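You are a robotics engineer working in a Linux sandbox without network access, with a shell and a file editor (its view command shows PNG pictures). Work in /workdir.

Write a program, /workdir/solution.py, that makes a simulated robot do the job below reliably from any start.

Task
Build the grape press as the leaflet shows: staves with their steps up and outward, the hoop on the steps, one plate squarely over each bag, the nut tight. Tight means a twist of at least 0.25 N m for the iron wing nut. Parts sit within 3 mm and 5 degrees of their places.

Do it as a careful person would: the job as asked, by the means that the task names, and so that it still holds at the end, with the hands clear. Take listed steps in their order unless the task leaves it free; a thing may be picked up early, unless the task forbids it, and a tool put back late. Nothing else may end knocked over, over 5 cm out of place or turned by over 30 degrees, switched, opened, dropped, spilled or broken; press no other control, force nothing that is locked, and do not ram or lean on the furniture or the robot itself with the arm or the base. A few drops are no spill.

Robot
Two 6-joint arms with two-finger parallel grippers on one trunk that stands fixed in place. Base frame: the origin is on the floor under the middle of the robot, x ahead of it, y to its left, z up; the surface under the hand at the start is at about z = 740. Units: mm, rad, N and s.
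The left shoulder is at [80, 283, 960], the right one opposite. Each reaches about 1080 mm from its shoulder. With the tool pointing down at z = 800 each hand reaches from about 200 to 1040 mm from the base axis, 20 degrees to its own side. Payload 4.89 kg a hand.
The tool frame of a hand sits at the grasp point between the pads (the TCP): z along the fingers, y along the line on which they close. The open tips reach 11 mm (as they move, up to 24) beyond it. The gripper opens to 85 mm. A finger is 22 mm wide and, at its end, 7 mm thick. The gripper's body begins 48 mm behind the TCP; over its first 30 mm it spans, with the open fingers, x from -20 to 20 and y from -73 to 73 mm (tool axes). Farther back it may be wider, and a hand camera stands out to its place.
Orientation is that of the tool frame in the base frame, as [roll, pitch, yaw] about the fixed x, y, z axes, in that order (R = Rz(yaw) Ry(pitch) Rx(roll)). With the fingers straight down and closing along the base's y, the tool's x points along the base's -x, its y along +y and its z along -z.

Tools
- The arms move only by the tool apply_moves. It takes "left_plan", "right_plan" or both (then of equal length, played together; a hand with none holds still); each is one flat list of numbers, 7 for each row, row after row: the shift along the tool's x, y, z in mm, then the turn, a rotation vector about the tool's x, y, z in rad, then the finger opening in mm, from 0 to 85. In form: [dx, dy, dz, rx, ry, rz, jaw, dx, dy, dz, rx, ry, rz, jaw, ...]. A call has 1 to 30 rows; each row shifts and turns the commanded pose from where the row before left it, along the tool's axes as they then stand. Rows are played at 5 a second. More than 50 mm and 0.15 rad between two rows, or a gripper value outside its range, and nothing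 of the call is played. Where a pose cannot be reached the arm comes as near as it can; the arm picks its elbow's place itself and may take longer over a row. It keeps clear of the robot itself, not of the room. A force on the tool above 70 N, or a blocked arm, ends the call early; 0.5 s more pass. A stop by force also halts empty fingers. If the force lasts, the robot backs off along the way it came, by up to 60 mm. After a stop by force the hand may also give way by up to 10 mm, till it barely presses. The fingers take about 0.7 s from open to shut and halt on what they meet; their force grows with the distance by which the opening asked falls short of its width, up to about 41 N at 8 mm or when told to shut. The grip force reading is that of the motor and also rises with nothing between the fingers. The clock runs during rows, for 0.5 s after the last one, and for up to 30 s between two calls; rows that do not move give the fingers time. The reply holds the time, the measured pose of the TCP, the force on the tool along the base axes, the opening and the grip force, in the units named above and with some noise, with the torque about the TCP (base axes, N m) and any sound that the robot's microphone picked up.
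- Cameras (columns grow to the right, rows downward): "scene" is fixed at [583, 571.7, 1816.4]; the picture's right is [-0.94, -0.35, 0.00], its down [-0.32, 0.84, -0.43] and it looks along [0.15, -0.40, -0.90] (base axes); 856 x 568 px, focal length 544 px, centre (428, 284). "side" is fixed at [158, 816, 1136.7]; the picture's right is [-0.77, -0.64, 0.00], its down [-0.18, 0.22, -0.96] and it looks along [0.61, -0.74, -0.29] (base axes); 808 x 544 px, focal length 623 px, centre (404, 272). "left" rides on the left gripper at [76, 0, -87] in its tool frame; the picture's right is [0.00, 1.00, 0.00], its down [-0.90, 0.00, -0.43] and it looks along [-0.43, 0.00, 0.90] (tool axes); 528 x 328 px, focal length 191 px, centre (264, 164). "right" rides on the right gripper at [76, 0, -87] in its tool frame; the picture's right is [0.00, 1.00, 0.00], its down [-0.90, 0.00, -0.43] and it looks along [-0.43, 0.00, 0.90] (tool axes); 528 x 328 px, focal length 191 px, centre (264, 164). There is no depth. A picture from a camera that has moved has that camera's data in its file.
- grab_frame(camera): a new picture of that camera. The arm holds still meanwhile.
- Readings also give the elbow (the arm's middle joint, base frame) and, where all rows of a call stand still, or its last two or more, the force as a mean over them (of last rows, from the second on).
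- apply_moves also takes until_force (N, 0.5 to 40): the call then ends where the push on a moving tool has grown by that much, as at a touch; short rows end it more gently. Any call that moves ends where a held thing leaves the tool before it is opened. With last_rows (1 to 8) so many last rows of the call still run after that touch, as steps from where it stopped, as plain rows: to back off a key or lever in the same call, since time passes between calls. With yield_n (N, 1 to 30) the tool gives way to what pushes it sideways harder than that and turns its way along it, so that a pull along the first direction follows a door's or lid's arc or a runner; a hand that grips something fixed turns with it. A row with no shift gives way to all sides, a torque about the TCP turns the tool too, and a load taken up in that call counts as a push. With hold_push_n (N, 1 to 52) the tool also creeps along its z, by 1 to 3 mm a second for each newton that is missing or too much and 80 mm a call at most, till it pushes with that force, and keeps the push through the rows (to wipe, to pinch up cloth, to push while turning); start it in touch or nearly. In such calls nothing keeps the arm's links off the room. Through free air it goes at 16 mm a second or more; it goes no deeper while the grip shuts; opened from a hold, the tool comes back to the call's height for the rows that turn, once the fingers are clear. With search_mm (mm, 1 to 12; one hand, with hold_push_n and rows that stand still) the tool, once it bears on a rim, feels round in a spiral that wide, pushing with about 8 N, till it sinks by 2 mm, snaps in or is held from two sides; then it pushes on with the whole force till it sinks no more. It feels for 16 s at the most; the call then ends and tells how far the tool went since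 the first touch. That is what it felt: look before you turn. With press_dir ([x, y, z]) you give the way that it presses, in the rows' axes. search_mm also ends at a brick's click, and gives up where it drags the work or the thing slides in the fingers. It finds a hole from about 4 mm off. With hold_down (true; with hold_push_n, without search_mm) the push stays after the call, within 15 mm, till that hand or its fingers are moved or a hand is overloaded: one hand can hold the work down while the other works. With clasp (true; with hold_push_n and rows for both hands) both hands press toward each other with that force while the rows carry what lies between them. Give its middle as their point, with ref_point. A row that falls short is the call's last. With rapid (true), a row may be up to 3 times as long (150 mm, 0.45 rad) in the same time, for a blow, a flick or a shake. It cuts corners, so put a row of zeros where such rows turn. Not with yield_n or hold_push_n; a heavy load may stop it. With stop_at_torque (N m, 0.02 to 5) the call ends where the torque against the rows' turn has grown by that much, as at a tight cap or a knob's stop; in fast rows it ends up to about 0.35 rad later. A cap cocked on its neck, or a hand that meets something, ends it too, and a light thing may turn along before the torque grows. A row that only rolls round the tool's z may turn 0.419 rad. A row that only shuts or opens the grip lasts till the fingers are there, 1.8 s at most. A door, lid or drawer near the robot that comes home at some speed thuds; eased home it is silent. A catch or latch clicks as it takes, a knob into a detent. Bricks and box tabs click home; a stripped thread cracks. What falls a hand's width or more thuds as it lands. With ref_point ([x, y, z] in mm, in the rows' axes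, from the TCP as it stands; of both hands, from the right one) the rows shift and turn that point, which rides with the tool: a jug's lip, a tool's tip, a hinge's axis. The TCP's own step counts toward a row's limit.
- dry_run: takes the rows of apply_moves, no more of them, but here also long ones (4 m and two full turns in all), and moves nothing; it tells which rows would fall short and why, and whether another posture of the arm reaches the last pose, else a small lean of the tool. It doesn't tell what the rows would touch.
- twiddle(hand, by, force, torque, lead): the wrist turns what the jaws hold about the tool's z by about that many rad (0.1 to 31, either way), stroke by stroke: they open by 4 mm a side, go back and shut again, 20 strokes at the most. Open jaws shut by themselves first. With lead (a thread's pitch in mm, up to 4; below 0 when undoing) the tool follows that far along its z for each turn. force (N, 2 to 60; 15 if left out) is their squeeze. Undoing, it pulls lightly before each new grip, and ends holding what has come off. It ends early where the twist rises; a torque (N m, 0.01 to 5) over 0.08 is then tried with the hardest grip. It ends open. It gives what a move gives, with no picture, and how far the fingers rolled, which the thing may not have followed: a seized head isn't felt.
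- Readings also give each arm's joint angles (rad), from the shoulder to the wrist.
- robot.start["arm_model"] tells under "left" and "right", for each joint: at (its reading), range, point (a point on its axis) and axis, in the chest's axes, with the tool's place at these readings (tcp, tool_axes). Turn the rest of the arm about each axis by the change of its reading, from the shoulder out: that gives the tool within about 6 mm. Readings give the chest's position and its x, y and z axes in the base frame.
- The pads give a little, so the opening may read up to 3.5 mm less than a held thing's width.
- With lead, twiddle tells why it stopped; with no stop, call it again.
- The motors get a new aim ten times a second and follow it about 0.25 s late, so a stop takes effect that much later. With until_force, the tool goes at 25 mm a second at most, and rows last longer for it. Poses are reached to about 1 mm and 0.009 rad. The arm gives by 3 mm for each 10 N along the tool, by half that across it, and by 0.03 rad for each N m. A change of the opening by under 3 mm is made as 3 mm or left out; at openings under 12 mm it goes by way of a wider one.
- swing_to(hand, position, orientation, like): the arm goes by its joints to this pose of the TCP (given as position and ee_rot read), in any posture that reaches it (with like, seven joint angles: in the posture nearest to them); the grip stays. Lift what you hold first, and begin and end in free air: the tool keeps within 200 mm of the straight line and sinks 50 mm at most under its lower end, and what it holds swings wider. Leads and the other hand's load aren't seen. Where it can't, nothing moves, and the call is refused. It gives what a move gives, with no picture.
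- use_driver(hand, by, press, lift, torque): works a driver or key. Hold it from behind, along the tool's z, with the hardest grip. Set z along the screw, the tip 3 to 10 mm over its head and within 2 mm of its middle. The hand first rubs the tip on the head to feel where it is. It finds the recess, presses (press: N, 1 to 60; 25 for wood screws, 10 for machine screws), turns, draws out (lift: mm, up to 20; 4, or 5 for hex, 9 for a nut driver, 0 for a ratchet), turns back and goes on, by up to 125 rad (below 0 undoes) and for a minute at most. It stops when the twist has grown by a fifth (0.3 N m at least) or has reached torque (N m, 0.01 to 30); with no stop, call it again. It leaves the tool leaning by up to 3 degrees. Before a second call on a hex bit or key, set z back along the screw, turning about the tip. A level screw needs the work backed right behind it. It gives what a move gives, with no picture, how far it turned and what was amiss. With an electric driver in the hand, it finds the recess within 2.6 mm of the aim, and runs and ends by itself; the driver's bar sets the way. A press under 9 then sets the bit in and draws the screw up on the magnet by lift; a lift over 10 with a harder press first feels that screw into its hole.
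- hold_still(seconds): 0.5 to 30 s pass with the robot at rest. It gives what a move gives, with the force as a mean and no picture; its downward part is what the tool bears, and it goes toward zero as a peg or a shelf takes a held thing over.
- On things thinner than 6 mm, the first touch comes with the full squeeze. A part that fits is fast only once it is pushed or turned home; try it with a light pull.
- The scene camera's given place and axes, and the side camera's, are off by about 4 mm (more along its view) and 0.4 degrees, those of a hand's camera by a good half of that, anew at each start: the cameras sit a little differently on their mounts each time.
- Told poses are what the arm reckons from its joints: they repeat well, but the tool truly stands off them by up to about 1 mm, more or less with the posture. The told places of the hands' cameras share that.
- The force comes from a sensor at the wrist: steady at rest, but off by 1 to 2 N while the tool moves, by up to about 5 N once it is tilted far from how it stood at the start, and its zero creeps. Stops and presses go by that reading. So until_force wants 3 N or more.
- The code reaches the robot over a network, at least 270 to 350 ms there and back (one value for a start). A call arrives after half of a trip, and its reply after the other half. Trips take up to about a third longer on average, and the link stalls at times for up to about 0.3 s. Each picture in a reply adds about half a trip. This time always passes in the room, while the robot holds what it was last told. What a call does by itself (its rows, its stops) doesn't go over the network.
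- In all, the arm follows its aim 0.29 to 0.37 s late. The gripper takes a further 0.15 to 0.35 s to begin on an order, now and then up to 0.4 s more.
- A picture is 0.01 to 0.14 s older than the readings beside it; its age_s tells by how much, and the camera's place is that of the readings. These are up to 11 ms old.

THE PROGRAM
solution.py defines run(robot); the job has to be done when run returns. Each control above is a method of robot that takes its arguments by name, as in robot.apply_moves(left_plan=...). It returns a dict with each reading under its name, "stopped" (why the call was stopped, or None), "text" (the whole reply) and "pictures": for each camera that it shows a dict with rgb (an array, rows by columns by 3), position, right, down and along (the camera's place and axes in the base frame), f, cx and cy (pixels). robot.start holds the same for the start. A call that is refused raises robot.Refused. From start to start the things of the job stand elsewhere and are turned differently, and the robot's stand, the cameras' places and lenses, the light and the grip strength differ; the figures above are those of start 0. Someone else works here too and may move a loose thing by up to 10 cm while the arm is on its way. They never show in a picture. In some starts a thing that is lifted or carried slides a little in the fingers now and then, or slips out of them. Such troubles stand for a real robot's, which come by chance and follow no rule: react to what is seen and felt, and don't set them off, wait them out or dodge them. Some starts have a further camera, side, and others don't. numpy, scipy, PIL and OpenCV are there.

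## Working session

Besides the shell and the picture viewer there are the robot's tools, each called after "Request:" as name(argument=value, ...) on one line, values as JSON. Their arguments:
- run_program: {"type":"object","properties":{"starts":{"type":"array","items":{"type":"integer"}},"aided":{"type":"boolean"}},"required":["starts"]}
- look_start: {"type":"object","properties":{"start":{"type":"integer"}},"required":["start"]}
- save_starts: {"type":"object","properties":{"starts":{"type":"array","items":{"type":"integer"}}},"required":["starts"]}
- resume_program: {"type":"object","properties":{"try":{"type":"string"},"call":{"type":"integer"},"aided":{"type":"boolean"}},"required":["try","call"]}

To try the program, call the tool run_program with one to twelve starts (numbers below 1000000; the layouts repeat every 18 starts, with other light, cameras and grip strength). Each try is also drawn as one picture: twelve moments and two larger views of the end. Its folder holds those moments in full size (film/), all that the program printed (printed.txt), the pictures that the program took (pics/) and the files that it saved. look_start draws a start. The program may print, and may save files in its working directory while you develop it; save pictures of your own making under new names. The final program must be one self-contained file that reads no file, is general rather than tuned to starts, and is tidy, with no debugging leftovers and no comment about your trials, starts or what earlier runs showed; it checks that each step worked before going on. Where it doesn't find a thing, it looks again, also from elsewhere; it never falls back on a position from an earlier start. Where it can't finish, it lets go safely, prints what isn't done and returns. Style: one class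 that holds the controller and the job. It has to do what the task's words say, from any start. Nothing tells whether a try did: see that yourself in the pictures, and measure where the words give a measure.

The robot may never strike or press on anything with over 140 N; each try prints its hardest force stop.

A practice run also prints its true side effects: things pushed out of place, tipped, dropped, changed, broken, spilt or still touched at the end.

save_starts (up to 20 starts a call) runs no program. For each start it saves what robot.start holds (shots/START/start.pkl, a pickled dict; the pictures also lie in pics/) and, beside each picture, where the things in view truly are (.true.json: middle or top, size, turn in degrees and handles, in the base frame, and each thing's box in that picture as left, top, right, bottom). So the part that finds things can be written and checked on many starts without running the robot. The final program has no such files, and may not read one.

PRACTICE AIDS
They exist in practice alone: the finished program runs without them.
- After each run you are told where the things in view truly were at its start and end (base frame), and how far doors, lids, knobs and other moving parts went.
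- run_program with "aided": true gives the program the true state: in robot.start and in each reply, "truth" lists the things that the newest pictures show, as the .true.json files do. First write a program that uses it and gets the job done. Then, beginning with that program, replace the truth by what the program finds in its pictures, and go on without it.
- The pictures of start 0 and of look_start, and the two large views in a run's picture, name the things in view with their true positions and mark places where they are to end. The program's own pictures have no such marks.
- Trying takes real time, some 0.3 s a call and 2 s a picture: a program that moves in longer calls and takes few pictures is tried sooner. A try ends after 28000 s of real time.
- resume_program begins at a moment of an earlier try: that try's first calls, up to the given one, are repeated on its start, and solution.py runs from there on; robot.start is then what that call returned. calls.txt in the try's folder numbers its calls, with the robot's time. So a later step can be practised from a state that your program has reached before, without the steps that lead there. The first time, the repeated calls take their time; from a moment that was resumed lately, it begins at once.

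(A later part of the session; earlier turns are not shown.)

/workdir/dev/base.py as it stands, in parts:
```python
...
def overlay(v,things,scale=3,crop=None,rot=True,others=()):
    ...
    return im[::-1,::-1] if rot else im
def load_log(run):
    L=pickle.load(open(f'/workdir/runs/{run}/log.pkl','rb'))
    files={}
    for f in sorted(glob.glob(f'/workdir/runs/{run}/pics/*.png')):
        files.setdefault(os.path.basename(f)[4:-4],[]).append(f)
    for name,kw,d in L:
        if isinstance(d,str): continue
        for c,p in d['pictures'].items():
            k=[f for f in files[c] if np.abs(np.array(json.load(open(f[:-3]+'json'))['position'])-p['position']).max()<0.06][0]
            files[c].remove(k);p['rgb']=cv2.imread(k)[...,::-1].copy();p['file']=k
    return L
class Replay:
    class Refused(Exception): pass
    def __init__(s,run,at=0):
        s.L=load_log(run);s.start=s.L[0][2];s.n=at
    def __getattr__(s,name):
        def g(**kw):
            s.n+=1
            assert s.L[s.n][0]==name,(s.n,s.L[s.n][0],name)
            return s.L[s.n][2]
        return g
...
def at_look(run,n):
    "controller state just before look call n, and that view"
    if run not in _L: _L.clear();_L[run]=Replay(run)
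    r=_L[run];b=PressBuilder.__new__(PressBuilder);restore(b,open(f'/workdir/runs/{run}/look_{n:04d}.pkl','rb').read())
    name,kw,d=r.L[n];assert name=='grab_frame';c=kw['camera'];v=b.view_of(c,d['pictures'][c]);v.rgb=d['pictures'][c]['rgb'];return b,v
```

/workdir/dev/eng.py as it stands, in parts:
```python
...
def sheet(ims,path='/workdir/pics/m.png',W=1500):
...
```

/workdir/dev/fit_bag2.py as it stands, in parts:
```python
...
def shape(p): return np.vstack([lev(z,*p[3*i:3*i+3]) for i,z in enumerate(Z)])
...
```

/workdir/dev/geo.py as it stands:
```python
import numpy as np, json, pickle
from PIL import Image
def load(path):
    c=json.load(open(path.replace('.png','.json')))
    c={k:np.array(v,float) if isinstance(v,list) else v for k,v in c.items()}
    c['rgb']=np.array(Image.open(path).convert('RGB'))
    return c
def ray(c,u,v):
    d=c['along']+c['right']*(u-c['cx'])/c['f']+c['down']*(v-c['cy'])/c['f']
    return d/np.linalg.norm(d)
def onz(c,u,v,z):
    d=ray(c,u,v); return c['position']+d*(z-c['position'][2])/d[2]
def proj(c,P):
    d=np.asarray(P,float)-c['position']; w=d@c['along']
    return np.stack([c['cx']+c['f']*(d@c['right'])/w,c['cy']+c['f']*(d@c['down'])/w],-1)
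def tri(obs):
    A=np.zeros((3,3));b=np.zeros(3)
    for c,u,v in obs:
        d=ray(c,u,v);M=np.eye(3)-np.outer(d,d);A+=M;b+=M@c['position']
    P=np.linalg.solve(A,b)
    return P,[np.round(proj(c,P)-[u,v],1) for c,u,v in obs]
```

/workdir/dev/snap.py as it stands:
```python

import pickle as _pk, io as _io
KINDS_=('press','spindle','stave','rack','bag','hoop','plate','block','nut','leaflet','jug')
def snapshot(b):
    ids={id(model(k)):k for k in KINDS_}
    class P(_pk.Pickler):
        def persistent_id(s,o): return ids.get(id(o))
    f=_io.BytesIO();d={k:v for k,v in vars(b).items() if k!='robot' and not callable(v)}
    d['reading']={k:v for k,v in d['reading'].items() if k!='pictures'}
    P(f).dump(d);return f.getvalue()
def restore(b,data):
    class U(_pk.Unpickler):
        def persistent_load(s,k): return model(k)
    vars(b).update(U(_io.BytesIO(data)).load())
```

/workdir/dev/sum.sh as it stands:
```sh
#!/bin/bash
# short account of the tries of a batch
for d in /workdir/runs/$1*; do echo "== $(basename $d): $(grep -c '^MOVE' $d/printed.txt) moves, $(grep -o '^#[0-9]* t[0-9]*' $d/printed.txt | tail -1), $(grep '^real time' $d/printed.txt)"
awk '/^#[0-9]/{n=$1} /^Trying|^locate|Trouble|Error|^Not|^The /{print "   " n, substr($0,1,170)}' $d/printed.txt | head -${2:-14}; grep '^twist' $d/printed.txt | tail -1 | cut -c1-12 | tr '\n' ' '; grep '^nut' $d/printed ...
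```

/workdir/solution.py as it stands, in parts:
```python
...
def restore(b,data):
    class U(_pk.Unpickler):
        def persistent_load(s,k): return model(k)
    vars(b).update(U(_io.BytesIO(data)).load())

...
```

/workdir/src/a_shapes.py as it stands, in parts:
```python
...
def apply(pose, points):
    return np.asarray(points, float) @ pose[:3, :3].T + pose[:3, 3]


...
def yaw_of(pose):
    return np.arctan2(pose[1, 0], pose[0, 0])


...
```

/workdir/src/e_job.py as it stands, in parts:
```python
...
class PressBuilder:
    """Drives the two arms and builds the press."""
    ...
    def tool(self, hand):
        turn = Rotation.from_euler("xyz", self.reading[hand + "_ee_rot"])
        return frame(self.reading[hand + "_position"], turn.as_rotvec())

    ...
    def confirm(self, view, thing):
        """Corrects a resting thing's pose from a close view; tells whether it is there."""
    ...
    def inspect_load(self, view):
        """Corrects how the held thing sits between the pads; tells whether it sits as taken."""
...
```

Request:
run_program(starts=[3,4,7,8], aided=true)

```text
start 3: the program ran to its end; ended at 1445 s after 706 calls; force stops 0; side effects: none; picture: runs/016_start3/film.png
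truly, at the start (base frame, mm): stave middle [595.0, 258.0, 796.0], turned 158.0 degrees; stave middle [637.0, 241.0, 796.0], turned 158.0 degrees; stave middle [680.0, 223.0, 796.0], turned 158.0 degrees; stave middle [722.0, 206.0, 796.0], turned 158.0 degrees; stave middle [765.0, 188.0, 796.0], turned 158.0 degrees; stave middle [807.0, 171.0, 796.0], turned 158.0 degrees; stave middle [559.0, -72.0, 796.0], turned -174.0 degrees; stave middle [605.0, -67.0, 796.0], turned -174.0 degrees; stave middle [650.0, -62.0, 796.0], turned -174.0 degrees; stave middle [696.0, -57.0, 796.0], turned -174.0 degrees; stave middle [742.0, -52.0, 796.0], turned -174.0 degrees; stave middle [788.0, -47.0, 796.0], turned -174.0 degrees; iron hoop middle [693.0, 446.0, 748.0], turned -63.0 degrees; grape bag middle [508.0, 456.0, 765.0], turned -85.0 degrees; half plate middle [622.0, -262.0, 759.0], turned -96.0 degrees; grape bag middle [499.0, -249.0, 765.0], turned -93.0 degrees
truly, at the end (base frame, mm): stave middle [669.0, 173.0, 835.0], turned 75.0 degrees; stave middle [631.0, 173.0, 835.0], turned 105.0 degrees; stave middle [576.0, 120.0, 835.0], turned 165.0 degrees; stave middle [724.0, 80.0, 835.0], turned -15.0 degrees; stave middle [723.0, 119.0, 835.0], turned 15.0 degrees; stave middle [704.0, 153.0, 835.0], turned 45.0 degrees; stave middle [631.0, 26.0, 835.0], turned -105.0 degrees; stave middle [596.0, 46.0, 835.0], turned -135.0 degrees; stave middle [597.0, 154.0, 835.0], turned 135.0 degrees; stave middle [670.0, 27.0, 835.0], turned -75.0 degrees; stave middle [704.0, 46.0, 835.0], turned -45.0 degrees; stave middle [576.0, 80.0, 835.0], turned -165.0 degrees; iron hoop middle [650.0, 99.0, 872.0], turned -90.0 degrees; grape bag middle [690.0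, 101.0, 810.0], turned -90.0 degrees; half plate middle [616.0, 100.0, 854.0], turned 90.0 degrees; grape bag middle [610.0, 100.0, 810.0], turned 90.0 degrees

start 4: the program ran to its end; ended at 1761 s after 1047 calls; force stops 0; side effects: none; picture: runs/016_start4/film.png
truly, at the start (base frame, mm): stave middle [623.0, 171.0, 796.0], turned -180.0 degrees; stave middle [669.0, 171.0, 796.0], turned -180.0 degrees; stave middle [715.0, 171.0, 796.0], turned -180.0 degrees; stave middle [761.0, 172.0, 796.0], turned -180.0 degrees; stave middle [807.0, 172.0, 796.0], turned -180.0 degrees; stave middle [853.0, 172.0, 796.0], turned -180.0 degrees; stave middle [601.0, -156.0, 796.0], turned -177.0 degrees; stave middle [647.0, -154.0, 796.0], turned -177.0 degrees; stave middle [693.0, -152.0, 796.0], turned -177.0 degrees; stave middle [739.0, -150.0, 796.0], turned -177.0 degrees; stave middle [785.0, -148.0, 796.0], turned -177.0 degrees; stave middle [831.0, -146.0, 796.0], turned -177.0 degrees; iron hoop middle [758.0, 358.0, 748.0], turned -67.0 degrees; grape bag middle [562.0, 364.0, 765.0], turned 48.0 degrees; half plate middle [665.0, -325.0, 759.0], turned -87.0 degrees; grape bag middle [572.0, -304.0, 765.0], turned -85.0 degrees
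truly, at the end (base frame, mm): stave middle [719.0, 73.0, 835.0], turned 75.0 degrees; stave middle [626.0, -20.0, 835.0], turned -165.0 degrees; stave middle [626.0, 19.0, 835.0], turned 165.0 degrees; stave middle [754.0, 53.0, 835.0], turned 46.0 degrees; stave middle [774.0, 19.0, 835.0], turned 15.0 degrees; stave middle [680.0, 73.0, 835.0], turned 105.0 degrees; stave middle [681.0, -74.0, 835.0], turned -105.0 degrees; stave middle [647.0, -54.0, 835.0], turned -135.0 degrees; stave middle [646.0, 54.0, 835.0], turned 135.0 degrees; stave middle [720.0, -74.0, 835.0], turned -75.0 degrees; stave middle [754.0, -54.0, 835.0], turned -45.0 degrees; stave middle [774.0, -19.0, 835.0], turned -15.0 degrees; iron hoop middle [700.0, 0.0, 871.0], turned -90.0 degrees; grape bag middle [660.0, 0.0, 810.0], turned 90.0 degrees; half plate middle [665.0, 1.0, 854.0], turned 90.0 degrees; grape bag middle [739.0, 0.0, 810.0], turned -90.0 degrees

start 7: the program ran to its end; ended at 1795 s after 1051 calls; force stops 0; side effects: none; picture: runs/016_start7/film.png
truly, at the start (base frame, mm): stave middle [613.0, 229.0, 796.0], turned -180.0 degrees; stave middle [659.0, 229.0, 796.0], turned -180.0 degrees; stave middle [705.0, 229.0, 796.0], turned -180.0 degrees; stave middle [751.0, 229.0, 796.0], turned -180.0 degrees; stave middle [797.0, 229.0, 796.0], turned -180.0 degrees; stave middle [843.0, 229.0, 796.0], turned -180.0 degrees; stave middle [545.0, -102.0, 796.0], turned 179.0 degrees; stave middle [591.0, -103.0, 796.0], turned 179.0 degrees; stave middle [637.0, -103.0, 796.0], turned 179.0 degrees; stave middle [683.0, -104.0, 796.0], turned 179.0 degrees; stave middle [729.0, -104.0, 796.0], turned 179.0 degrees; stave middle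 [775.0, -105.0, 796.0], turned 179.0 degrees; iron hoop middle [781.0, 427.0, 748.0], turned -67.0 degrees; grape bag middle [572.0, 354.0, 765.0], turned 122.0 degrees; half plate middle [728.0, -227.0, 759.0], turned 107.0 degrees; grape bag middle [599.0, -405.0, 765.0], turned 81.0 degrees
truly, at the end (base frame, mm): stave middle [680.0, 124.0, 835.0], turned 105.0 degrees; stave middle [626.0, 30.0, 835.0], turned -165.0 degrees; stave middle [627.0, 69.0, 835.0], turned 165.0 degrees; stave middle [720.0, 124.0, 835.0], turned 75.0 degrees; stave middle [774.0, 69.0, 835.0], turned 15.0 degrees; stave middle [754.0, 104.0, 835.0], turned 45.0 degrees; stave middle [681.0, -24.0, 835.0], turned -105.0 degrees; stave middle [646.0, -4.0, 835.0], turned -135.0 degrees; stave middle [646.0, 104.0, 835.0], turned 135.0 degrees; stave middle [720.0, -23.0, 835.0], turned -75.0 degrees; stave middle [754.0, -3.0, 835.0], turned -45.0 degrees; stave middle [774.0, 31.0, 835.0], turned -15.0 degrees; iron hoop middle [700.0, 50.0, 871.0], turned -90.0 degrees; grape bag middle [741.0, 50.0, 810.0], turned -90.0 degrees; half plate middle [669.0, 50.0, 854.0], turned 90.0 degrees; grape bag middle [662.0, 51.0, 810.0], turned 90.0 degrees

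start 8: the program ran to its end; ended at 1523 s after 852 calls; force stops 0; side effects: none; picture: runs/016_start8/film.png
truly, at the start (base frame, mm): stave middle [549.0, 194.0, 796.0], turned -178.0 degrees; stave middle [595.0, 196.0, 796.0], turned -178.0 degrees; stave middle [641.0, 198.0, 796.0], turned -178.0 degrees; stave middle [687.0, 199.0, 796.0], turned -178.0 degrees; stave middle [733.0, 201.0, 796.0], turned -178.0 degrees; stave middle [779.0, 203.0, 796.0], turned -178.0 degrees; stave middle [554.0, -161.0, 796.0], turned 174.0 degrees; stave middle [600.0, -166.0, 796.0], turned 174.0 degrees; stave middle [645.0, -171.0, 796.0], turned 174.0 degrees; stave middle [691.0, -176.0, 796.0], turned 174.0 degrees; stave middle [737.0, -181.0, 796.0], turned 174.0 degrees; stave middle [783.0, -187.0, 796.0], turned 174.0 degrees; iron hoop middle [796.0, 397.0, 748.0], turned -124.0 degrees; grape bag middle [579.0, 427.0, 765.0], turned 72.0 degrees; half plate middle [619.0, -303.0, 759.0], turned -83.0 degrees; grape bag middle [650.0, -436.0, 765.0], turned -2.0 degrees
truly, at the end (base frame, mm): stave middle [680.0, 74.0, 835.0], turned 105.0 degrees; stave middle [626.0, -20.0, 835.0], turned -165.0 degrees; stave middle [627.0, 20.0, 835.0], turned 165.0 degrees; stave middle [720.0, 74.0, 835.0], turned 75.0 degrees; stave middle [754.0, 53.0, 835.0], turned 45.0 degrees; stave middle [774.0, 19.0, 835.0], turned 15.0 degrees; stave middle [680.0, -74.0, 835.0], turned -105.0 degrees; stave middle [646.0, -54.0, 835.0], turned -135.0 degrees; stave middle [646.0, 54.0, 835.0], turned 135.0 degrees; stave middle [720.0, -74.0, 835.0], turned -75.0 degrees; stave middle [754.0, -54.0, 835.0], turned -45.0 degrees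; stave middle [774.0, -20.0, 835.0], turned -15.0 degrees; iron hoop middle [700.0, 0.0, 871.0], turned -90.0 degrees; grape bag middle [739.0, 0.0, 810.0], turned -90.0 degrees; half plate middle [732.0, 0.0, 854.0], turned -90.0 degrees; grape bag middle [660.0, 1.0, 810.0], turned 89.0 degrees
```

```bash
cd /workdir && dev/sum.sh 016 30; tail -c 6000 runs/016_start4/printed.txt | cut -c1-200 | grep -v "^ *$" | tail -32
```

```text
== 016_start3: 21 moves, #706 t1445, real time 2027 cpu 60
   #117 Trying again, as the stave does not go into its place.
   #131 locate stave 0.91 [ 687.88 -158.39  790.  ] [0. 0. 1.] [ 0.49 -0.87  0.  ] spot [ 690.02 -160.09  755.3 ]
   #204 locate stave 0.92 [668.77 172.36 835.4 ] [0. 0. 1.] [0.26 0.96 0.  ] spot [668.55 172.27 811.5 ]
   #327 locate hoop 0.8 [649.67  98.22 871.18] [0. 0. 1.] [ 1. -0.  0.] spot [649.65  98.26 870.  ]
   #334 Trying again, as the plate slipped out of the fingers.
   #344 locate plate 0.92 [ 821.25 -374.52  758.75] [0. 0. 1.] [ 0.82 -0.58  0.  ] spot [ 825.52 -373.22  755.3 ]
twist 0.68 s nut 0.27 158.06 2
== 016_start4: 20 moves, #1047 t1760, real time 2727 cpu 50
   #75 locate bag 0.85 [659.81  -4.29 810.84] [0. 0. 1.] [-1.   -0.09  0.  ] spot [659.73  -3.46 800.3 ]
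   #194 locate stave 0.89 [718.67  72.65 833.83] [0. 0. 1.] [0.27 0.96 0.  ] spot [718.62  72.55 811.5 ]
twist 0.96 s nut 0.33 157.91 -28
== 016_start7: 20 moves, #1051 t1795, real time 2804 cpu 47
   #267 Trying again, as the stave does not go into its place.
   #282 locate stave 0.93 [ 602.5 -205.7  790. ] [0. 0. 1.] [-0.86  0.5   0.  ] spot [ 599.97 -210.21  755.3 ]
twist 0.8 sp nut 0.23 158.76 28
== 016_start8: 20 moves, #852 t1523, real time 2300 cpu 44
   #264 Trying again, as the stave does not go into its place.
   #278 locate stave 0.94 [839.35 124.83 790.  ] [0. 0. 1.] [-1. -0.  0.] spot [839.64 120.03 755.3 ]
twist 0.7 sp nut 0.2 158.05 62
d): the torque grew by the amount asked; the commanded pose is now the measured one stopped in row 2 (right hand): the torque grew by the amount asked; the commanded pose is now the measured one
twist 0.05 spin 0.54 [-0.11, 0.05, 0.05]
#1035 t1742 r n5 [700.1   0.1 926.3] F [0.9, -0.2, 0.2] w 31.1 37.9 {'stop_at_torque': 0.3} stopped in row 2 (right hand): the torque grew by the amount asked; the commanded pose is now the measured o
twist 0.05 spin 0.54 [0.04, 0.14, 0.05]
#1036 t1743 r n5 [700.    0.1 926.3] F [0.4, 0.5, 0.3] w 31.1 38.0 {'stop_at_torque': 0.3} stopped in row 2 (right hand): the torque grew by the amount asked; the commanded pose is now the measured on
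twist 0.01 spin 0.54 [-0.05, 0.07, 0.01]
#1037 t1744 r n5 [700.1   0.1 926.3] F [0.6, 1.1, 0.3] w 31.1 38.1 {'stop_at_torque': 0.3} stopped in row 2 (right hand): the torque grew by the amount asked; the commanded pose is now the measured on
twist -0.01 spin 0.54 [-0.13, 0.09, -0.01]
#1038 t1745 r n5 [700.    0.1 926.3] F [0.9, 0.8, 0.0] w 31.1 37.5 {'stop_at_torque': 0.3} stopped in row 2 (right hand): the torque grew by the amount asked; the commanded pose is now the measured on
twist 0.08 spin 0.54 [-0.14, 0.15, 0.08]
#1039 t1746 r n5 [700.    0.1 926.3] F [0.8, 0.1, -0.1] w 31.1 37.9 {'stop_at_torque': 0.3} stopped in row 2 (right hand): the torque grew by the amount asked; the commanded pose is now the measured o
twist 0.02 spin 0.54 [-0.02, 0.12, 0.02]
#1040 t1747 r n5 [700.    0.1 926.3] F [0.7, 0.2, -0.3] w 31.1 37.9 {'stop_at_torque': 0.3} stopped in row 2 (right hand): the torque grew by the amount asked; the commanded pose is now the measured o
twist 0.05 spin 0.54 [-0.05, 0.11, 0.05]
#1041 t1748 r n5 [700.    0.1 926.3] F [0.3, 0.4, 0.0] w 31.1 37.8 {'stop_at_torque': 0.3} stopped in row 2 (right hand): the torque grew by the amount asked; the commanded pose is now the measured on
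twist 0.04 spin 0.54 [-0.08, 0.06, 0.04]
#1042 t1750 r n5 [700.    0.1 926.3] F [0.6, -0.3, 2.5] w 31.1 38.2 {'stop_at_torque': 0.3} stopped in row 2 (right hand): the torque grew by the amount asked; the commanded pose is now the measured o
twist 0.96 spin 0.53 [-0.1, 0.28, 0.96]
#1043 t1751 r n1 [700.    0.1 926.3] F [1.0, 0.5, -0.1] w 41.7 0.1   left_mean force: [-0.42, -0.28, -0.06] | right_mean force: [0.89, 0.49, -0.07]
#1044 t1753 r n5 [700.1  -0.1 976.3] F [1.3, 1.2, -0.8] w 41.7 0.0   
#1045 t1755 r n3 [700.   -0.  964.8] F [0.7, 0.9, -0.1] w 41.7 0.0   
#1046 grab_frame right
nut 0.33 157.91 -28
#1047 t1760 r n20 [ 431.2 -480.1 1109.7] F [1.8, 0.5, -0.1] w 41.7 0.0   
real time 2727 cpu 50
```

```bash
cd /workdir && for s in 3 4; do grep "^twist\|^nut" runs/016_start$s/printed.txt | awk '/^nut/{printf "\n%s |",$0; next} {k=$4; if(k==last){c++} else {if(c>0) printf "(x%d)",c; c=0; printf " %s@%s",$2,$4}; last=k}'; echo; done; grep -n -A8 "^nut" runs/016_start3/printed.txt | sed -n 1,22p | cut -c1-170
```

```text
nut 0.78 170.37 90 | 0.04@-2.85
nut 0.75 170.24 -90 |
nut 0.77 169.2 90 |
nut 0.69 167.93 -90 |
nut 0.74 167.26 90 |
nut 0.71 166.01 -90 |
nut 0.75 164.63 90 |(x5) 0.02@-2.84
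nut 0.77 163.88 -90 |
nut 0.76 162.74 90 |(x1) 0.03@-2.85
nut 0.75 161.7 -90 |
nut 0.74 160.62 90 |
nut 0.68 159.76 -90 |
nut 0.76 158.58 90 |(x3) -0.47@-0.22 -0.53@-0.24 -0.56@-0.27 -0.62@-0.3 -0.25@-0.32 -0.7@-0.35 -0.22@-0.37 -0.14@-0.38 0.04@-0.39(x1) 0.03@-0.4 0.01@-0.39 0.05@-0.4(x3) 0.05@-0.41(x3) 0.03@-0.42 0.06@-0.41 0.05@-0.42 0.05@-0.41 0.05@-0.42(x2) 0.05@-0.41 0.05@-0.42(x7) 0.03@-0.43(x6) 0.02@-0.44(x3) 0.06@-0.45(x5) 0.06@-0.46(x5) 0.1@-0.47(x1) 0.06@-0.48(x1) -0.01@-0.49(x2) 0.06@-0.5 0.03@-0.51 0.06@-0.52 0.07@-0.51(x1) 0.06@-0.53(x3) 0.04@-0.54(x3) 0.04@-0.55(x2) 0.04@-0.57(x2) 0.04@-0.58(x4) 0.03@-0.59 0.04@-0.58(x5) 0.05@-0.59 0.05@-0.58(x1) 0.05@-0.59 0.06@-0.58 0.06@-0.59(x4) 0.04@-0.6(x2) 0.01@-0.62(x5) 0.02@-0.63 0.03@-0.62(x13) 0.05@-0.61(x4) 0.16@-0.62(x1) 0.06@-0.61(x1) 0.04@-0.64 0.05@-0.63(x4) 0.04@-0.64(x1) 0.05@-0.63 0.04@-0.64 0.05@-0.63(x1) 0.07@-0.62 0.05@-0.63(x2) 0.04@-0.64 0.03@-0.66 0.04@-0.65 -0.05@-1.15 -0.07@-1.25 0.06@-1.26 0.06@-1.27(x1) 0.04@-1.3(x1) 0.05@-1.31 0.06@-1.3(x1) 0.04@-1.31(x2) 0.08@-1.32 0.05@-1.33 0.09@-1.32(x1) 0.08@-1.34(x1) 0.39@-1.33(x1) 0.03@-1.38(x3) 0.04@-1.43(x1) 0.06@-1.42 0.06@-1.43
nut 0.27 158.06 2 |

nut 0.62 169.98 91 | 0.05@-0.39
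nut 0.61 169.02 -89 |
nut 0.5 168.5 90 |(x1) 0.03@-0.4
nut 0.71 167.41 -89 | 0.03@-0.38
nut 0.59 166.16 91 |
nut 0.58 165.17 -88 |
nut 0.54 164.08 91 |
nut 0.63 163.51 -89 |
nut 0.6 162.24 91 |(x4) 0.04@-0.39
nut 0.65 160.94 -89 |
nut 0.72 160.01 91 |(x1) 0.06@-0.4
nut 0.66 158.63 -89 | -0.02@-0.39
nut 0.69 157.74 91 | -0.31@2.31 -0.34@2.27 -0.36@2.25 -0.44@2.22 -0.32@2.2 -0.43@2.17 -0.1@2.15 -0.47@2.13 -0.11@2.11 -0.03@2.1(x1) -0.2@2.09(x2) 0.05@2.08(x2) 0.08@2.07(x8) 0.07@2.06 0.08@2.07 0.09@2.06(x1) 0.1@2.05(x5) 0.08@2.04(x7) 0.07@2.03(x4) 0.07@2.02(x3) 0.09@2.01(x3) 0.07@2.0(x3) 0.07@1.99(x4) 0.07@1.98(x3) 0.07@1.97(x6) 0.07@1.96(x3) 0.04@1.95(x3) 0.06@1.94(x4) 0.06@1.93(x2) 0.07@1.92 0.05@1.91(x1) -0.01@1.9(x2) -0.03@1.89 -0.03@1.88(x1) -0.05@1.87(x1) -0.06@1.85(x1) -0.08@1.84 -0.09@1.83 -0.1@1.81 -0.12@1.8 -0.13@1.79 -0.15@1.78 -0.18@1.76 -0.2@1.73 -0.27@1.67 -0.64@1.35 -0.59@1.32 -0.58@1.25 -0.31@1.2 -0.22@1.19 -0.06@1.18 -0.08@1.17(x1) -0.01@1.16(x1) -0.04@1.15(x2) -0.03@1.14 0.06@1.13(x5) 0.07@1.12(x2) 0.11@1.1(x1) 0.09@1.09(x4) 0.1@1.08(x1) 0.08@1.07 0.08@1.09(x1) 0.1@1.08(x2) 0.08@1.07 0.1@1.06(x4) 0.1@1.05(x9) 0.06@1.03(x6) 0.08@1.04(x1) 0.09@1.03(x4) 0.06@1.02 0.09@1.03(x7) 0.09@1.04(x1) 0.07@1.03 0.07@1.04 0.09@1.03 0.08@1.01(x5) 0.1@1.0 0.01@1.01 0.04@1.0(x4) 0.09@0.99(x4) 0.05@0.98(x3) 0.07@0.97(x3) 0.03@0.96 0.05@0.97(x1) 0.05@0.96 0.05@0.97 0.05@0.96(x2) 0.04@0.95(x3) 0.06@0.94(x9) 0.05@0.93(x3) 0.09@0.94 0.06@0.93(x3) 0.08@0.92 0.06@0.93 0.05@0.92(x1) 0.07@0.91(x1) 0.07@0.92(x5) 0.05@0.91 0.06@0.9(x1) 0.3@0.91 0.08@0.9(x1) 0.06@0.89(x2) 0.05@0.88 0.06@0.89(x4) 0.06@0.88(x6) 0.04@0.87 0.04@0.88 0.04@0.87(x4) -0.02@0.81(x1) -0.02@0.8(x6) 0.0@0.79 -0.02@0.8(x2) -0.01@0.79 -0.02@0.8 0.01@0.79 0.02@0.8 -0.01@0.79(x3) 0.0@0.78 0.0@0.79 0.01@0.78(x2) 0.0@0.77(x2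) -0.02@0.76(x5) -0.01@0.75(x3) 0.02@0.74(x5) 0.01@0.73(x4) 0.01@0.72(x4) 0.07@0.71(x2) -0.03@0.72(x1) -0.01@0.71(x7) 0.01@0.7(x4) 0.06@0.69(x10) 0.03@0.68(x2) 0.06@0.67 0.07@0.68(x1) 0.22@0.67(x8) 0.04@0.66 -0.03@0.67 0.04@0.66(x2) 0.05@0.65(x8) -0.02@0.64(x2) 0.03@0.63 0.04@0.64 0.02@0.63(x10) 0.01@0.62(x1) -0.05@0.63(x2) -0.04@0.62(x3) -0.05@0.61 -0.04@0.62 0.03@0.61 -0.05@0.62(x1) 0.07@0.61(x10) 0.06@0.6(x13) 0.02@0.59(x2) -0.05@0.6(x2) 0.01@0.59(x3) 0.27@0.58(x9) 0.22@0.56(x1) 0.04@0.57 -0.03@0.58(x3) -0.02@0.57(x2) -0.05@0.58 0.0@0.57(x5) 0.02@0.56(x1) 0.13@0.57 0.01@0.56 0.02@0.57 0.08@0.56(x14) 0.04@0.55(x10) 0.06@0.54 0.07@0.55(x7) 0.06@0.54 0.05@0.55 0.02@0.54(x2) -0.02@0.55 0.04@0.54(x2) -0.02@0.55 0.02@0.54 -0.05@0.55(x1) 0.14@0.53 0.1@0.54 0.06@0.53 0.05@0.54(x7) 0.96@0.53
nut 0.33 157.91 -28 |
636:nut 0.78 170.37 90
637-#412 t952 l n2 [649.7  98.5 970.8] F [-0.3, 0.2, 0.7] w 42.5 0.1   
638-#413 t954 l n4 [649.7  98.6 941. ] F [-1.1, -0.2, 0.6] w 42.5 0.0 {'until_force': 6}  
639-#414 t957 l n1 [649.8  99.3 941.4] F [-0.9, 2.2, 0.3] w 30.2 39.7   left_mean force: [-1.06, 1.82, 0.51] | right_mean force: [0.73, 0.25, 0.08]
640-#415 t958 l n2 [649.8  99.3 941.4] F [-1.5, 0.6, 4.4] w 30.2 40.0   
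641-#416 t961 l n8 [649.5  99.2 940.4] F [-2.1, 1.4, 5.0] w 30.2 39.6 {'stop_at_torque': 0.3}  
642-twist 0.04 spin -2.85 [0.02, -0.17, 0.04]
643-#417 t963 l n1 [649.5  99.2 940.4] F [-1.2, 0.1, 0.9] w 42.1 0.1   left_mean force: [-1.24, 0.13, 0.94] | right_mean force: [0.75, 0.29, 0.05]
644-#418 t965 l n5 [649.6  99.3 988.6] F [-1.2, -0.6, 0.1] w 42.1 0.0   
--
647:nut 0.75 170.24 -90
648-#421 t974 l n2 [649.3  99.  970. ] F [-0.6, -0.1, 0.0] w 42.1 0.0   
649-#422 t976 l n4 [649.3  99.  940. ] F [-0.8, 0.2, 0.6] w 42.1 0.0 {'until_force': 6}  
650-#423 t978 l n1 [649.3  99.3 940.1] F [-1.0, 2.1, 1.4] w 30.2 39.7   left_mean force: [-0.85, 1.27, 1.02] | right_mean force: [0.81, 0.26, -0.04]
651-#424 t980 l n2 [649.3  99.3 940.1] F [-1.1, 0.9, 3.5] w 30.2 40.6   
652-#425 t982 l n8 [649.8  99.3 939.3] F [0.0, 3.1, 2.5] w 30.2 39.8 {'stop_at_torque': 0.3}  
653-twist 0.04 spin -2.85 [-0.06, -0.12, 0.03]
654-#426 t984 l n1 [649.5  98.9 937.9] F [-0.7, 0.4, 0.9] w 42.1 0.0   left_mean force: [-0.47, 1.58, 1.56] | right_mean force: [0.81, 0.25, -0.01]
655-#427 t986 l n5 [649.7  98.9 987.7] F [-1.0, 0.0, 0.3] w 42.1 0.2   
--
658:nut 0.77 169.2 90
659-#430 t995 l n2 [649.3  98.8 969.2] F [-1.0, -0.1, 0.7] w 42.1 0.1   
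```

```bash
cd /workdir && for p in "3 104 117" "7 255 267" "8 252 264"; do set -- $p; awk -v a=$2 -v b=$3 '/^#[0-9]/{n=substr($1,2)+0} n>=a&&n<=b' runs/016_start$1/printed.txt | grep -v "^confirm" | cut -c1-120 | tail -17; echo; done
```

```text
#106 t268 r n5 [745.2 -52.3 934.9] F [0.2, -0.3, -1.4] w 7.9 39.4   
#107 t274 r n27 [701.4  48.5 913.2] F [0.5, -0.4, -0.6] w 7.9 39.9   
#108 grab_frame right
inspect stave 0.58 74 [-0.22  0.01 -0.04] [-0.01 -0.34  0.04]
#109 t276 r n2 [701.6  48.3 911.7] F [1.0, -0.7, 1.2] w 7.9 39.8   
#110 t278 r n1 [701.4  48.  911.7] F [1.3, 0.4, -0.5] w 7.9 39.8   
#111 t280 r n4 [701.5  48.2 899.1] F [1.6, 0.2, 1.7] w 7.9 40.1 {'until_force': 13} stopped in row 3 (right hand): the f
seat height 10.24 end [ 0.29  0.6  10.26]
#112 t281 r n2 [701.   47.1 913. ] F [0.8, 1.0, -0.2] w 7.9 40.2   
#113 grab_frame right
inspect stave 0.72 74 [-0.19  0.01 -0.03] [-0.01 -0.37  0.04]
#114 t283 r n2 [701.3  47.7 912.4] F [1.9, 2.3, 2.7] w 7.9 39.9   
#115 t284 r n1 [701.4  47.6 912.4] F [1.9, 2.0, 2.5] w 7.9 39.8   
#116 t286 r n4 [701.6  47.6 899.1] F [2.6, 2.1, 1.3] w 7.9 39.7 {'until_force': 13} stopped in row 3 (right hand): the f
seat height 10.27 end [ 0.48  1.1  10.29]
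#117 t288 r n2 [700.5  46.9 911.9] F [2.6, 1.8, -2.0] w 7.9 40.0   
Trying again, as the stave does not go into its place.

#256 t593 l n8 [596.3 100.7 928.2] F [0.2, 0.1, -0.4] w 7.9 33.9   
#257 t595 l n6 [628.4  68.8 912.8] F [-0.5, 0.0, -0.5] w 7.9 33.4   
#258 grab_frame left
inspect stave 0.68 50 [ 0.15 -0.01  0.02] [ 0.    0.18 -0.02]
#259 t597 l n2 [628.2  68.8 911.7] F [-0.1, 0.3, -0.4] w 7.9 34.1   
#260 t598 l n1 [628.6  67.8 911.7] F [-0.2, 0.1, -0.3] w 7.9 33.4   
#261 t600 l n4 [628.9  67.  904. ] F [-0.3, -0.5, 0.8] w 7.9 34.1 {'until_force': 13} stopped in row 2 (left hand): the 
seat height 14.68 end [-0.89  0.8  14.68]
#262 t602 l n2 [628.2  69.5 913.3] F [-0.3, -0.2, -0.6] w 7.9 33.3   
#263 grab_frame left
inspect stave 0.64 50 [ 0.14 -0.01  0.01] [ 0.    0.21 -0.02]
#264 t604 l n2 [628.3  68.9 911.1] F [-0.3, -0.2, -0.4] w 7.9 33.5   
#265 t605 l n1 [628.8  69.5 910.9] F [-0.3, -0.2, -0.4] w 7.9 34.0   
#266 t606 l n4 [629.3  68.9 904. ] F [-0.5, -0.8, 1.1] w 7.9 33.6 {'until_force': 13} stopped in row 2 (left hand): the 
seat height 14.66 end [-0.52 -0.13 14.66]
#267 t608 l n2 [627.9  69.1 913. ] F [0.0, -0.2, -0.7] w 7.9 34.5   
Trying again, as the stave does not go into its place.

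#253 t569 l n8 [596.1  50.5 926.8] F [-0.6, 0.5, -0.1] w 8.1 27.4   
#254 t571 l n6 [628.7  19.3 912.4] F [-0.3, 0.4, -0.2] w 8.1 27.6   
#255 grab_frame left
inspect stave 0.57 49 [ 0.14 -0.    0.  ] [ 0.    0.16 -0.01]
#256 t573 l n2 [629.1  19.4 910.1] F [-0.5, 0.6, 0.1] w 8.1 27.8   
#257 t574 l n1 [628.   19.8 910.1] F [-0.5, 0.7, 0.1] w 8.1 27.5   
#258 t576 l n4 [628.5  18.9 903. ] F [-0.6, 0.2, 1.2] w 8.1 27.5 {'until_force': 13} stopped in row 2 (left hand): the f
seat height 14.6 end [-0.08  0.77 14.59]
#259 t577 l n2 [628.4  20.  912.4] F [-0.8, 0.2, -0.5] w 8.1 27.9   
#260 grab_frame left
inspect stave 0.7 51 [ 0.17 -0.01  0.  ] [ 0.    0.25 -0.02]
#261 t579 l n2 [628.5  19.8 910.2] F [-0.6, 0.1, -0.3] w 8.1 27.3   
#262 t580 l n1 [628.2  18.9 910.1] F [0.2, 0.4, -0.6] w 8.1 27.9   
#263 t582 l n4 [628.9  18.5 902.8] F [0.0, 0.5, 1.2] w 8.1 27.9 {'until_force': 13} stopped in row 2 (left hand): the fo
seat height 14.39 end [-0.47  0.44 14.39]
#264 t583 l n2 [628.7  19.7 911.9] F [-0.2, 0.1, 0.3] w 8.1 27.8   
Trying again, as the stave does not go into its place.
```

```bash
cd /workdir/dev && cat > t_hover.py <<'E'
exec(open('/workdir/dev/base.py').read())
import io,contextlib
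for run in sys.argv[1:]:
    print(run)
    for f in sorted(glob.glob(f'/workdir/runs/{run}/look_*.pkl')):
        n=int(f[-8:-4]);b=PressBuilder.__new__(PressBuilder);restore(b,open(f,'rb').read())
        if not b.load or b.load.thing.kind not in('stave','bag','hoop','plate'): continue
        if 'L' not in globals() or Lr!=run: L=pickle.load(open(f'/workdir/runs/{run}/log.pkl','rb'));Lr=run
        tr=L[n][2].get('truth',[]);t=b.load.thing;pose=b.tool(b.load.hand)@b.load.offset;c=apply(pose,t.shape.middle)
        x=min(tr,key=lambda x:norm(np.array(x['centre'])-c));d=np.array(x['centre'])-c
        if norm(d)>40: continue
        print(f" {n:4d} {t.kind[:2]} {b.load.hand[0]} w{b.load.width} lean {np.degrees(np.arccos(-b.load.grip[2,2])):3.0f} d {d.round(1)} yaw {(x['yaw']-np.degrees(yaw_of(pose))+45)%90-45:5.1f} tilt {x['tilt']}", '  <<<' if norm(d)>1.7 or x['tilt']>0 else '')
E
python t_hover.py 016_start3 016_start4 016_start7 016_start8 | grep "<<<\|start"; grep -h -B22 "does not go" ../runs/016_start[78]/printed.txt | grep MOVE;  awk '/^MOVE/{m=$0} /does not go/{print m}' ../runs/016_start[378]/printed.txt
```

```text
016_start3
  108 st r w8 lean   0 d [ -1.2   0.5 -10.3] yaw   0.0 tilt 1   <<<
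  113 st r w8 lean   0 d [ -1.1  -0.1 -10.1] yaw   0.1 tilt 0   <<<
  262 st r w8 lean   0 d [ 0.2 -0.2 -2.8] yaw  -0.1 tilt 0   <<<
016_start4
   60 ba l w43 lean  12 d [ 1.4 -2.  -0.9] yaw   3.9 tilt 3   <<<
  148 st l w8 lean   0 d [ 1.4  0.2 -4.3] yaw   0.7 tilt 0   <<<
  204 st r w8 lean   0 d [ 0.2 -0.2 -3.4] yaw   0.2 tilt 0   <<<
016_start7
   77 st r w8 lean   0 d [ 0.1  0.6 -0.2] yaw   0.0 tilt 1   <<<
  258 st l w8 lean   0 d [ 1.   3.9 -0.5] yaw   0.0 tilt 0   <<<
  263 st l w8 lean   0 d [0.1 4.  0. ] yaw   0.0 tilt 1   <<<
  309 ho l w5 lean  12 d [-0.5  0.5  0.8] yaw  -0.1 tilt 1   <<<
016_start8
   59 ba r w43 lean  12 d [ 0.4 -0.6  0.7] yaw   0.0 tilt 1   <<<
  255 st l w8 lean   0 d [1.1 4.5 0. ] yaw  -0.1 tilt 0   <<<
  260 st l w8 lean   0 d [1.3 4.5 0. ] yaw  -0.1 tilt 0   <<<
MOVE stave right [741.95 -51.91 746.  ] [704.16  45.86 785.  ] w 8 grip [ -3.    -0.   103.75] [ 0.  0. -1.] cam [-0. -1. -0.] cost 0.68 True
MOVE stave left [705.   228.31 746.  ] [626.08  69.61 785.  ] w 8 grip [ -3.    -0.   103.75] [ 0.  0. -1.] cam [-0. -1. -0.] cost 0.35 True
MOVE stave left [640.8  198.23 746.  ] [625.7   19.69 785.  ] w 8 grip [ -3.    -0.   103.75] [ 0.  0. -1.] cam [-0. -1. -0.] cost 0.35 True
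```

```bash
cd /workdir/dev && python - <<'E'
exec(open('/workdir/dev/base.py').read())
ims=[]
for run,n in (('016_start3',108),('016_start7',258),('016_start8',255)):
    b,v=at_look(run,n);b.inspect_load(v)
    ims.append(overlay(v,[t for t in b.things if t.kind in('stave','press')],4,(200,60,330,260),rot=False))
sheet(ims,W=1640)
E
```

```text
inspect stave 0.58 74 [-0.22  0.01 -0.04] [-0.01 -0.34  0.04]Traceback (most recent call last):
  File "<stdin>", line 4, in <module>
  File "<string>", line 65, in at_look
  File "<string>", line 35, in __init__
  File "<string>", line 29, in load_log
IndexError: list index out of range
```

View /workdir/pics/m.png

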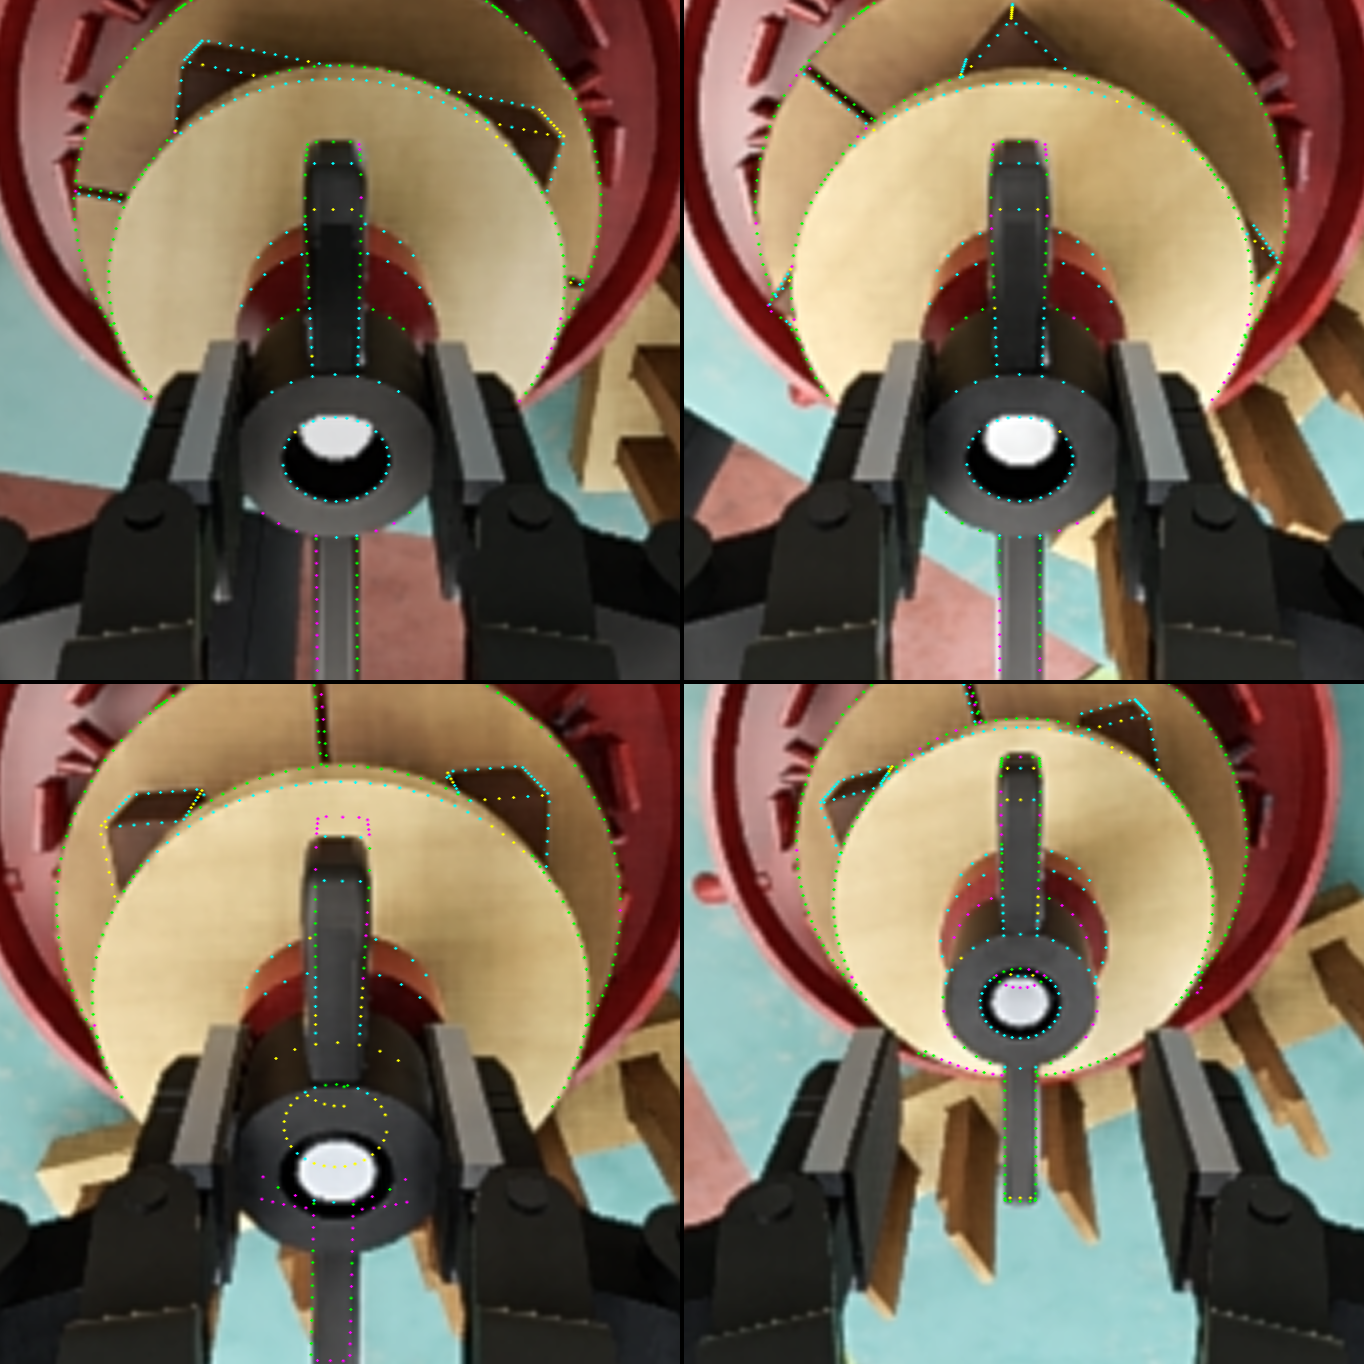

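```bash
cd /workdir && ls runs/016_start7/pics | wc -l; ls runs/016_start7/pics | sed -n '1,6p;150,156p' | tr '\n' ' '; grep -c grab_frame runs/016_start7/printed.txt; awk '/^#[0-9]/{n=substr($1,2)+0} n>=245&&n<=257' runs/016_start7/printed.txt | cut -c1-130;  awk '/^#[0-9]/{n=substr($1,2)+0} n>=242&&n<=254' runs/016_start8/printed.txt | cut -c1-130
```

```text
190
000_left.json 000_left.png 000_right.json 000_right.png 000_scene.json 000_scene.png 388_right.png 395_right.json 395_right.png 398_right.json 398_right.png 405_right.json 405_right.png 91
#245 t572 l n1 [629.8  30.7 888.6] F [-0.5, -0.1, -0.2] w 16.8 0.1   left_mean force: [-0.48, 0.04, -0.02] | right_mean force: [0.
#246 t574 l n5 [629.4  30.1 938.2] F [-0.4, 0.2, -0.7] w 16.8 0.1   
#247 grab_frame left
confirm stave 0.73 89 [0.53 0.01]
off place 0.79 0.5
==== STEP stave after call 247
MOVE stave left [705.   228.31 746.  ] [626.08  69.61 785.  ] w 8 grip [ -3.    -0.   103.75] [ 0.  0. -1.] cam [-0. -1. -0.] cost
#248 t576 l n4 [629.4  75.1 953.5] F [-0.2, -0.6, -0.3] w 22.8 0.0   
#249 t579 l n10 [708.4 228.4 900.3] F [-0.1, -0.2, -0.1] w 22.8 0.0   
#250 grab_frame left
confirm stave 0.71 86 [3.54 0.  ]
#251 t581 l n2 [708.4 224.4 892.5] F [0.2, -0.2, -0.1] w 22.8 0.1   
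#252 t584 l n4 [707.7 224.5 850.2] F [0.0, 0.1, 0.5] w 22.8 0.0 {'until_force': 8}  
#253 t586 l n1 [707.7 224.5 850.3] F [-0.1, 0.0, 0.3] w 7.9 34.3   left_mean force: [-0.1, 0.05, 0.37] | right_mean force: [0.62, 
#254 t588 l n5 [708.1 224.3 875.3] F [0.0, -0.2, -0.7] w 7.9 34.0   
#255 t590 l n7 [669.7 235.  975.7] F [-0.4, -0.2, -0.7] w 7.9 34.6   
#256 t593 l n8 [596.3 100.7 928.2] F [0.2, 0.1, -0.4] w 7.9 33.9   
#257 t595 l n6 [628.4  68.8 912.8] F [-0.5, 0.0, -0.5] w 7.9 33.4   
#242 t549 l n4 [629.5 -19.1 888.9] F [0.3, 0.2, 1.0] w 8.1 27.5 {'until_force': 13} stopped in row 4 (left hand): the force on the
seat height -0.31 end [-0.76  0.03 -0.31]
#243 t551 l n1 [629.4 -19.  888.9] F [-0.1, 0.8, -0.3] w 16.6 0.3   left_mean force: [-0.08, 0.42, 0.13] | right_mean force: [0.12
#244 t553 l n5 [629.4 -19.1 938.4] F [-0.6, 0.5, -0.1] w 16.6 0.1   
#245 grab_frame left
confirm stave 0.78 93 [0.52 0.01]
off place 0.73 0.4
==== STEP stave after call 245
MOVE stave left [640.8  198.23 746.  ] [625.7   19.69 785.  ] w 8 grip [ -3.    -0.   103.75] [ 0.  0. -1.] cam [-0. -1. -0.] cost
#246 t557 l n12 [643.8 198.6 899. ] F [-0.7, -0.3, -0.4] w 22.9 0.0   
#247 grab_frame left
confirm stave 0.69 90 [4.67 0.  ]
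#248 t559 l n2 [643.9 193.9 891.8] F [-0.1, 0.1, 0.6] w 22.9 0.1   
#249 t561 l n4 [644.2 193.7 849.3] F [-0.3, 0.7, 0.6] w 22.9 0.1 {'until_force': 8}  
#250 t563 l n1 [644.2 193.8 849.4] F [-0.2, 0.8, 0.5] w 8.1 27.5   left_mean force: [-0.22, 0.61, 0.59] | right_mean force: [0.1, 
#251 t565 l n5 [643.9 194.1 874.4] F [-0.1, 0.3, 0.0] w 8.1 27.0   
#252 t567 l n3 [643.7 194.2 904.6] F [-0.3, 0.4, -0.1] w 8.1 27.9   
#253 t569 l n8 [596.1  50.5 926.8] F [-0.6, 0.5, -0.1] w 8.1 27.4   
#254 t571 l n6 [628.7  19.3 912.4] F [-0.3, 0.4, -0.2] w 8.1 27.6   
```

```bash
cd /workdir/dev && python - <<'E'
s=open('base.py').read()
a=s.index('def load_log');b=s.index('class Replay')
s=s[:a]+'''class LazyPic(dict):
    def __missing__(s,k):
        if k!='rgb': raise KeyError(k)
        return cv2.imread(s['file'])[...,::-1].copy()
def load_log(run):
    L=pickle.load(open(f'/workdir/runs/{run}/log.pkl','rb'))
    files={}
    for f in sorted(glob.glob(f'/workdir/runs/{run}/pics/*.png'),key=lambda f:int(os.path.basename(f).split('_')[0])):
        files.setdefault(os.path.basename(f)[:-4].split('_')[1],[]).append((f,np.array(json.load(open(f[:-3]+'json'))['position'])))
    for name,kw,d in L:
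        if isinstance(d,str): continue
        for c,p in d['pictures'].items():
            k=[i for i,(f,pos) in enumerate(files[c]) if np.abs(pos-p['position']).max()<0.06]
            if k: d['pictures'][c]=LazyPic(p,file=files[c].pop(k[0])[0])
    return L
'''+s[b:]
open('base.py','w').write(s)
E
ls ../runs/016_start7/pics/*.png | xargs -n1 basename | sed 's/_.*//' | sort -n | tr '\n' ' '; python - <<'E'
exec(open('/workdir/dev/base.py').read())
ims=[]
for run,n in (('016_start7',250),('016_start8',247)):
    b,v=at_look(run,n);t=[t for t in b.things if t.kind=='stave' and t.rack][0];g=[t,t.rack]
    ims.append(overlay(v,g,2.5,(100,0,430,328),rot=False));b.confirm(v,t)
    ims.append(overlay(v,g,2.5,(100,0,430,328),rot=False))
sheet(ims,W=1660)
E
```

```text
000 000 000 000 004 006 009 012 014 018 022 025 027 030 032 036 039 042 055 063 068 078 085 089 098 105 109 118 125 129 137 144 147 155 162 166 173 180 183 191 198 201 210 216 220 227 234 237 245 251 253 263 269 273 281 288 291 299 304 318 321 323 325 327 335 342 345 354 360 363 370 377 380 388 395 398 405 411 415 422 428 431 441 450 459 467 475 484 492 500 509 517 526 534 1112 confirm stave 0.71 86 [3.54 0.  ]
confirm stave 0.69 90 [4.67 0.  ]
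```

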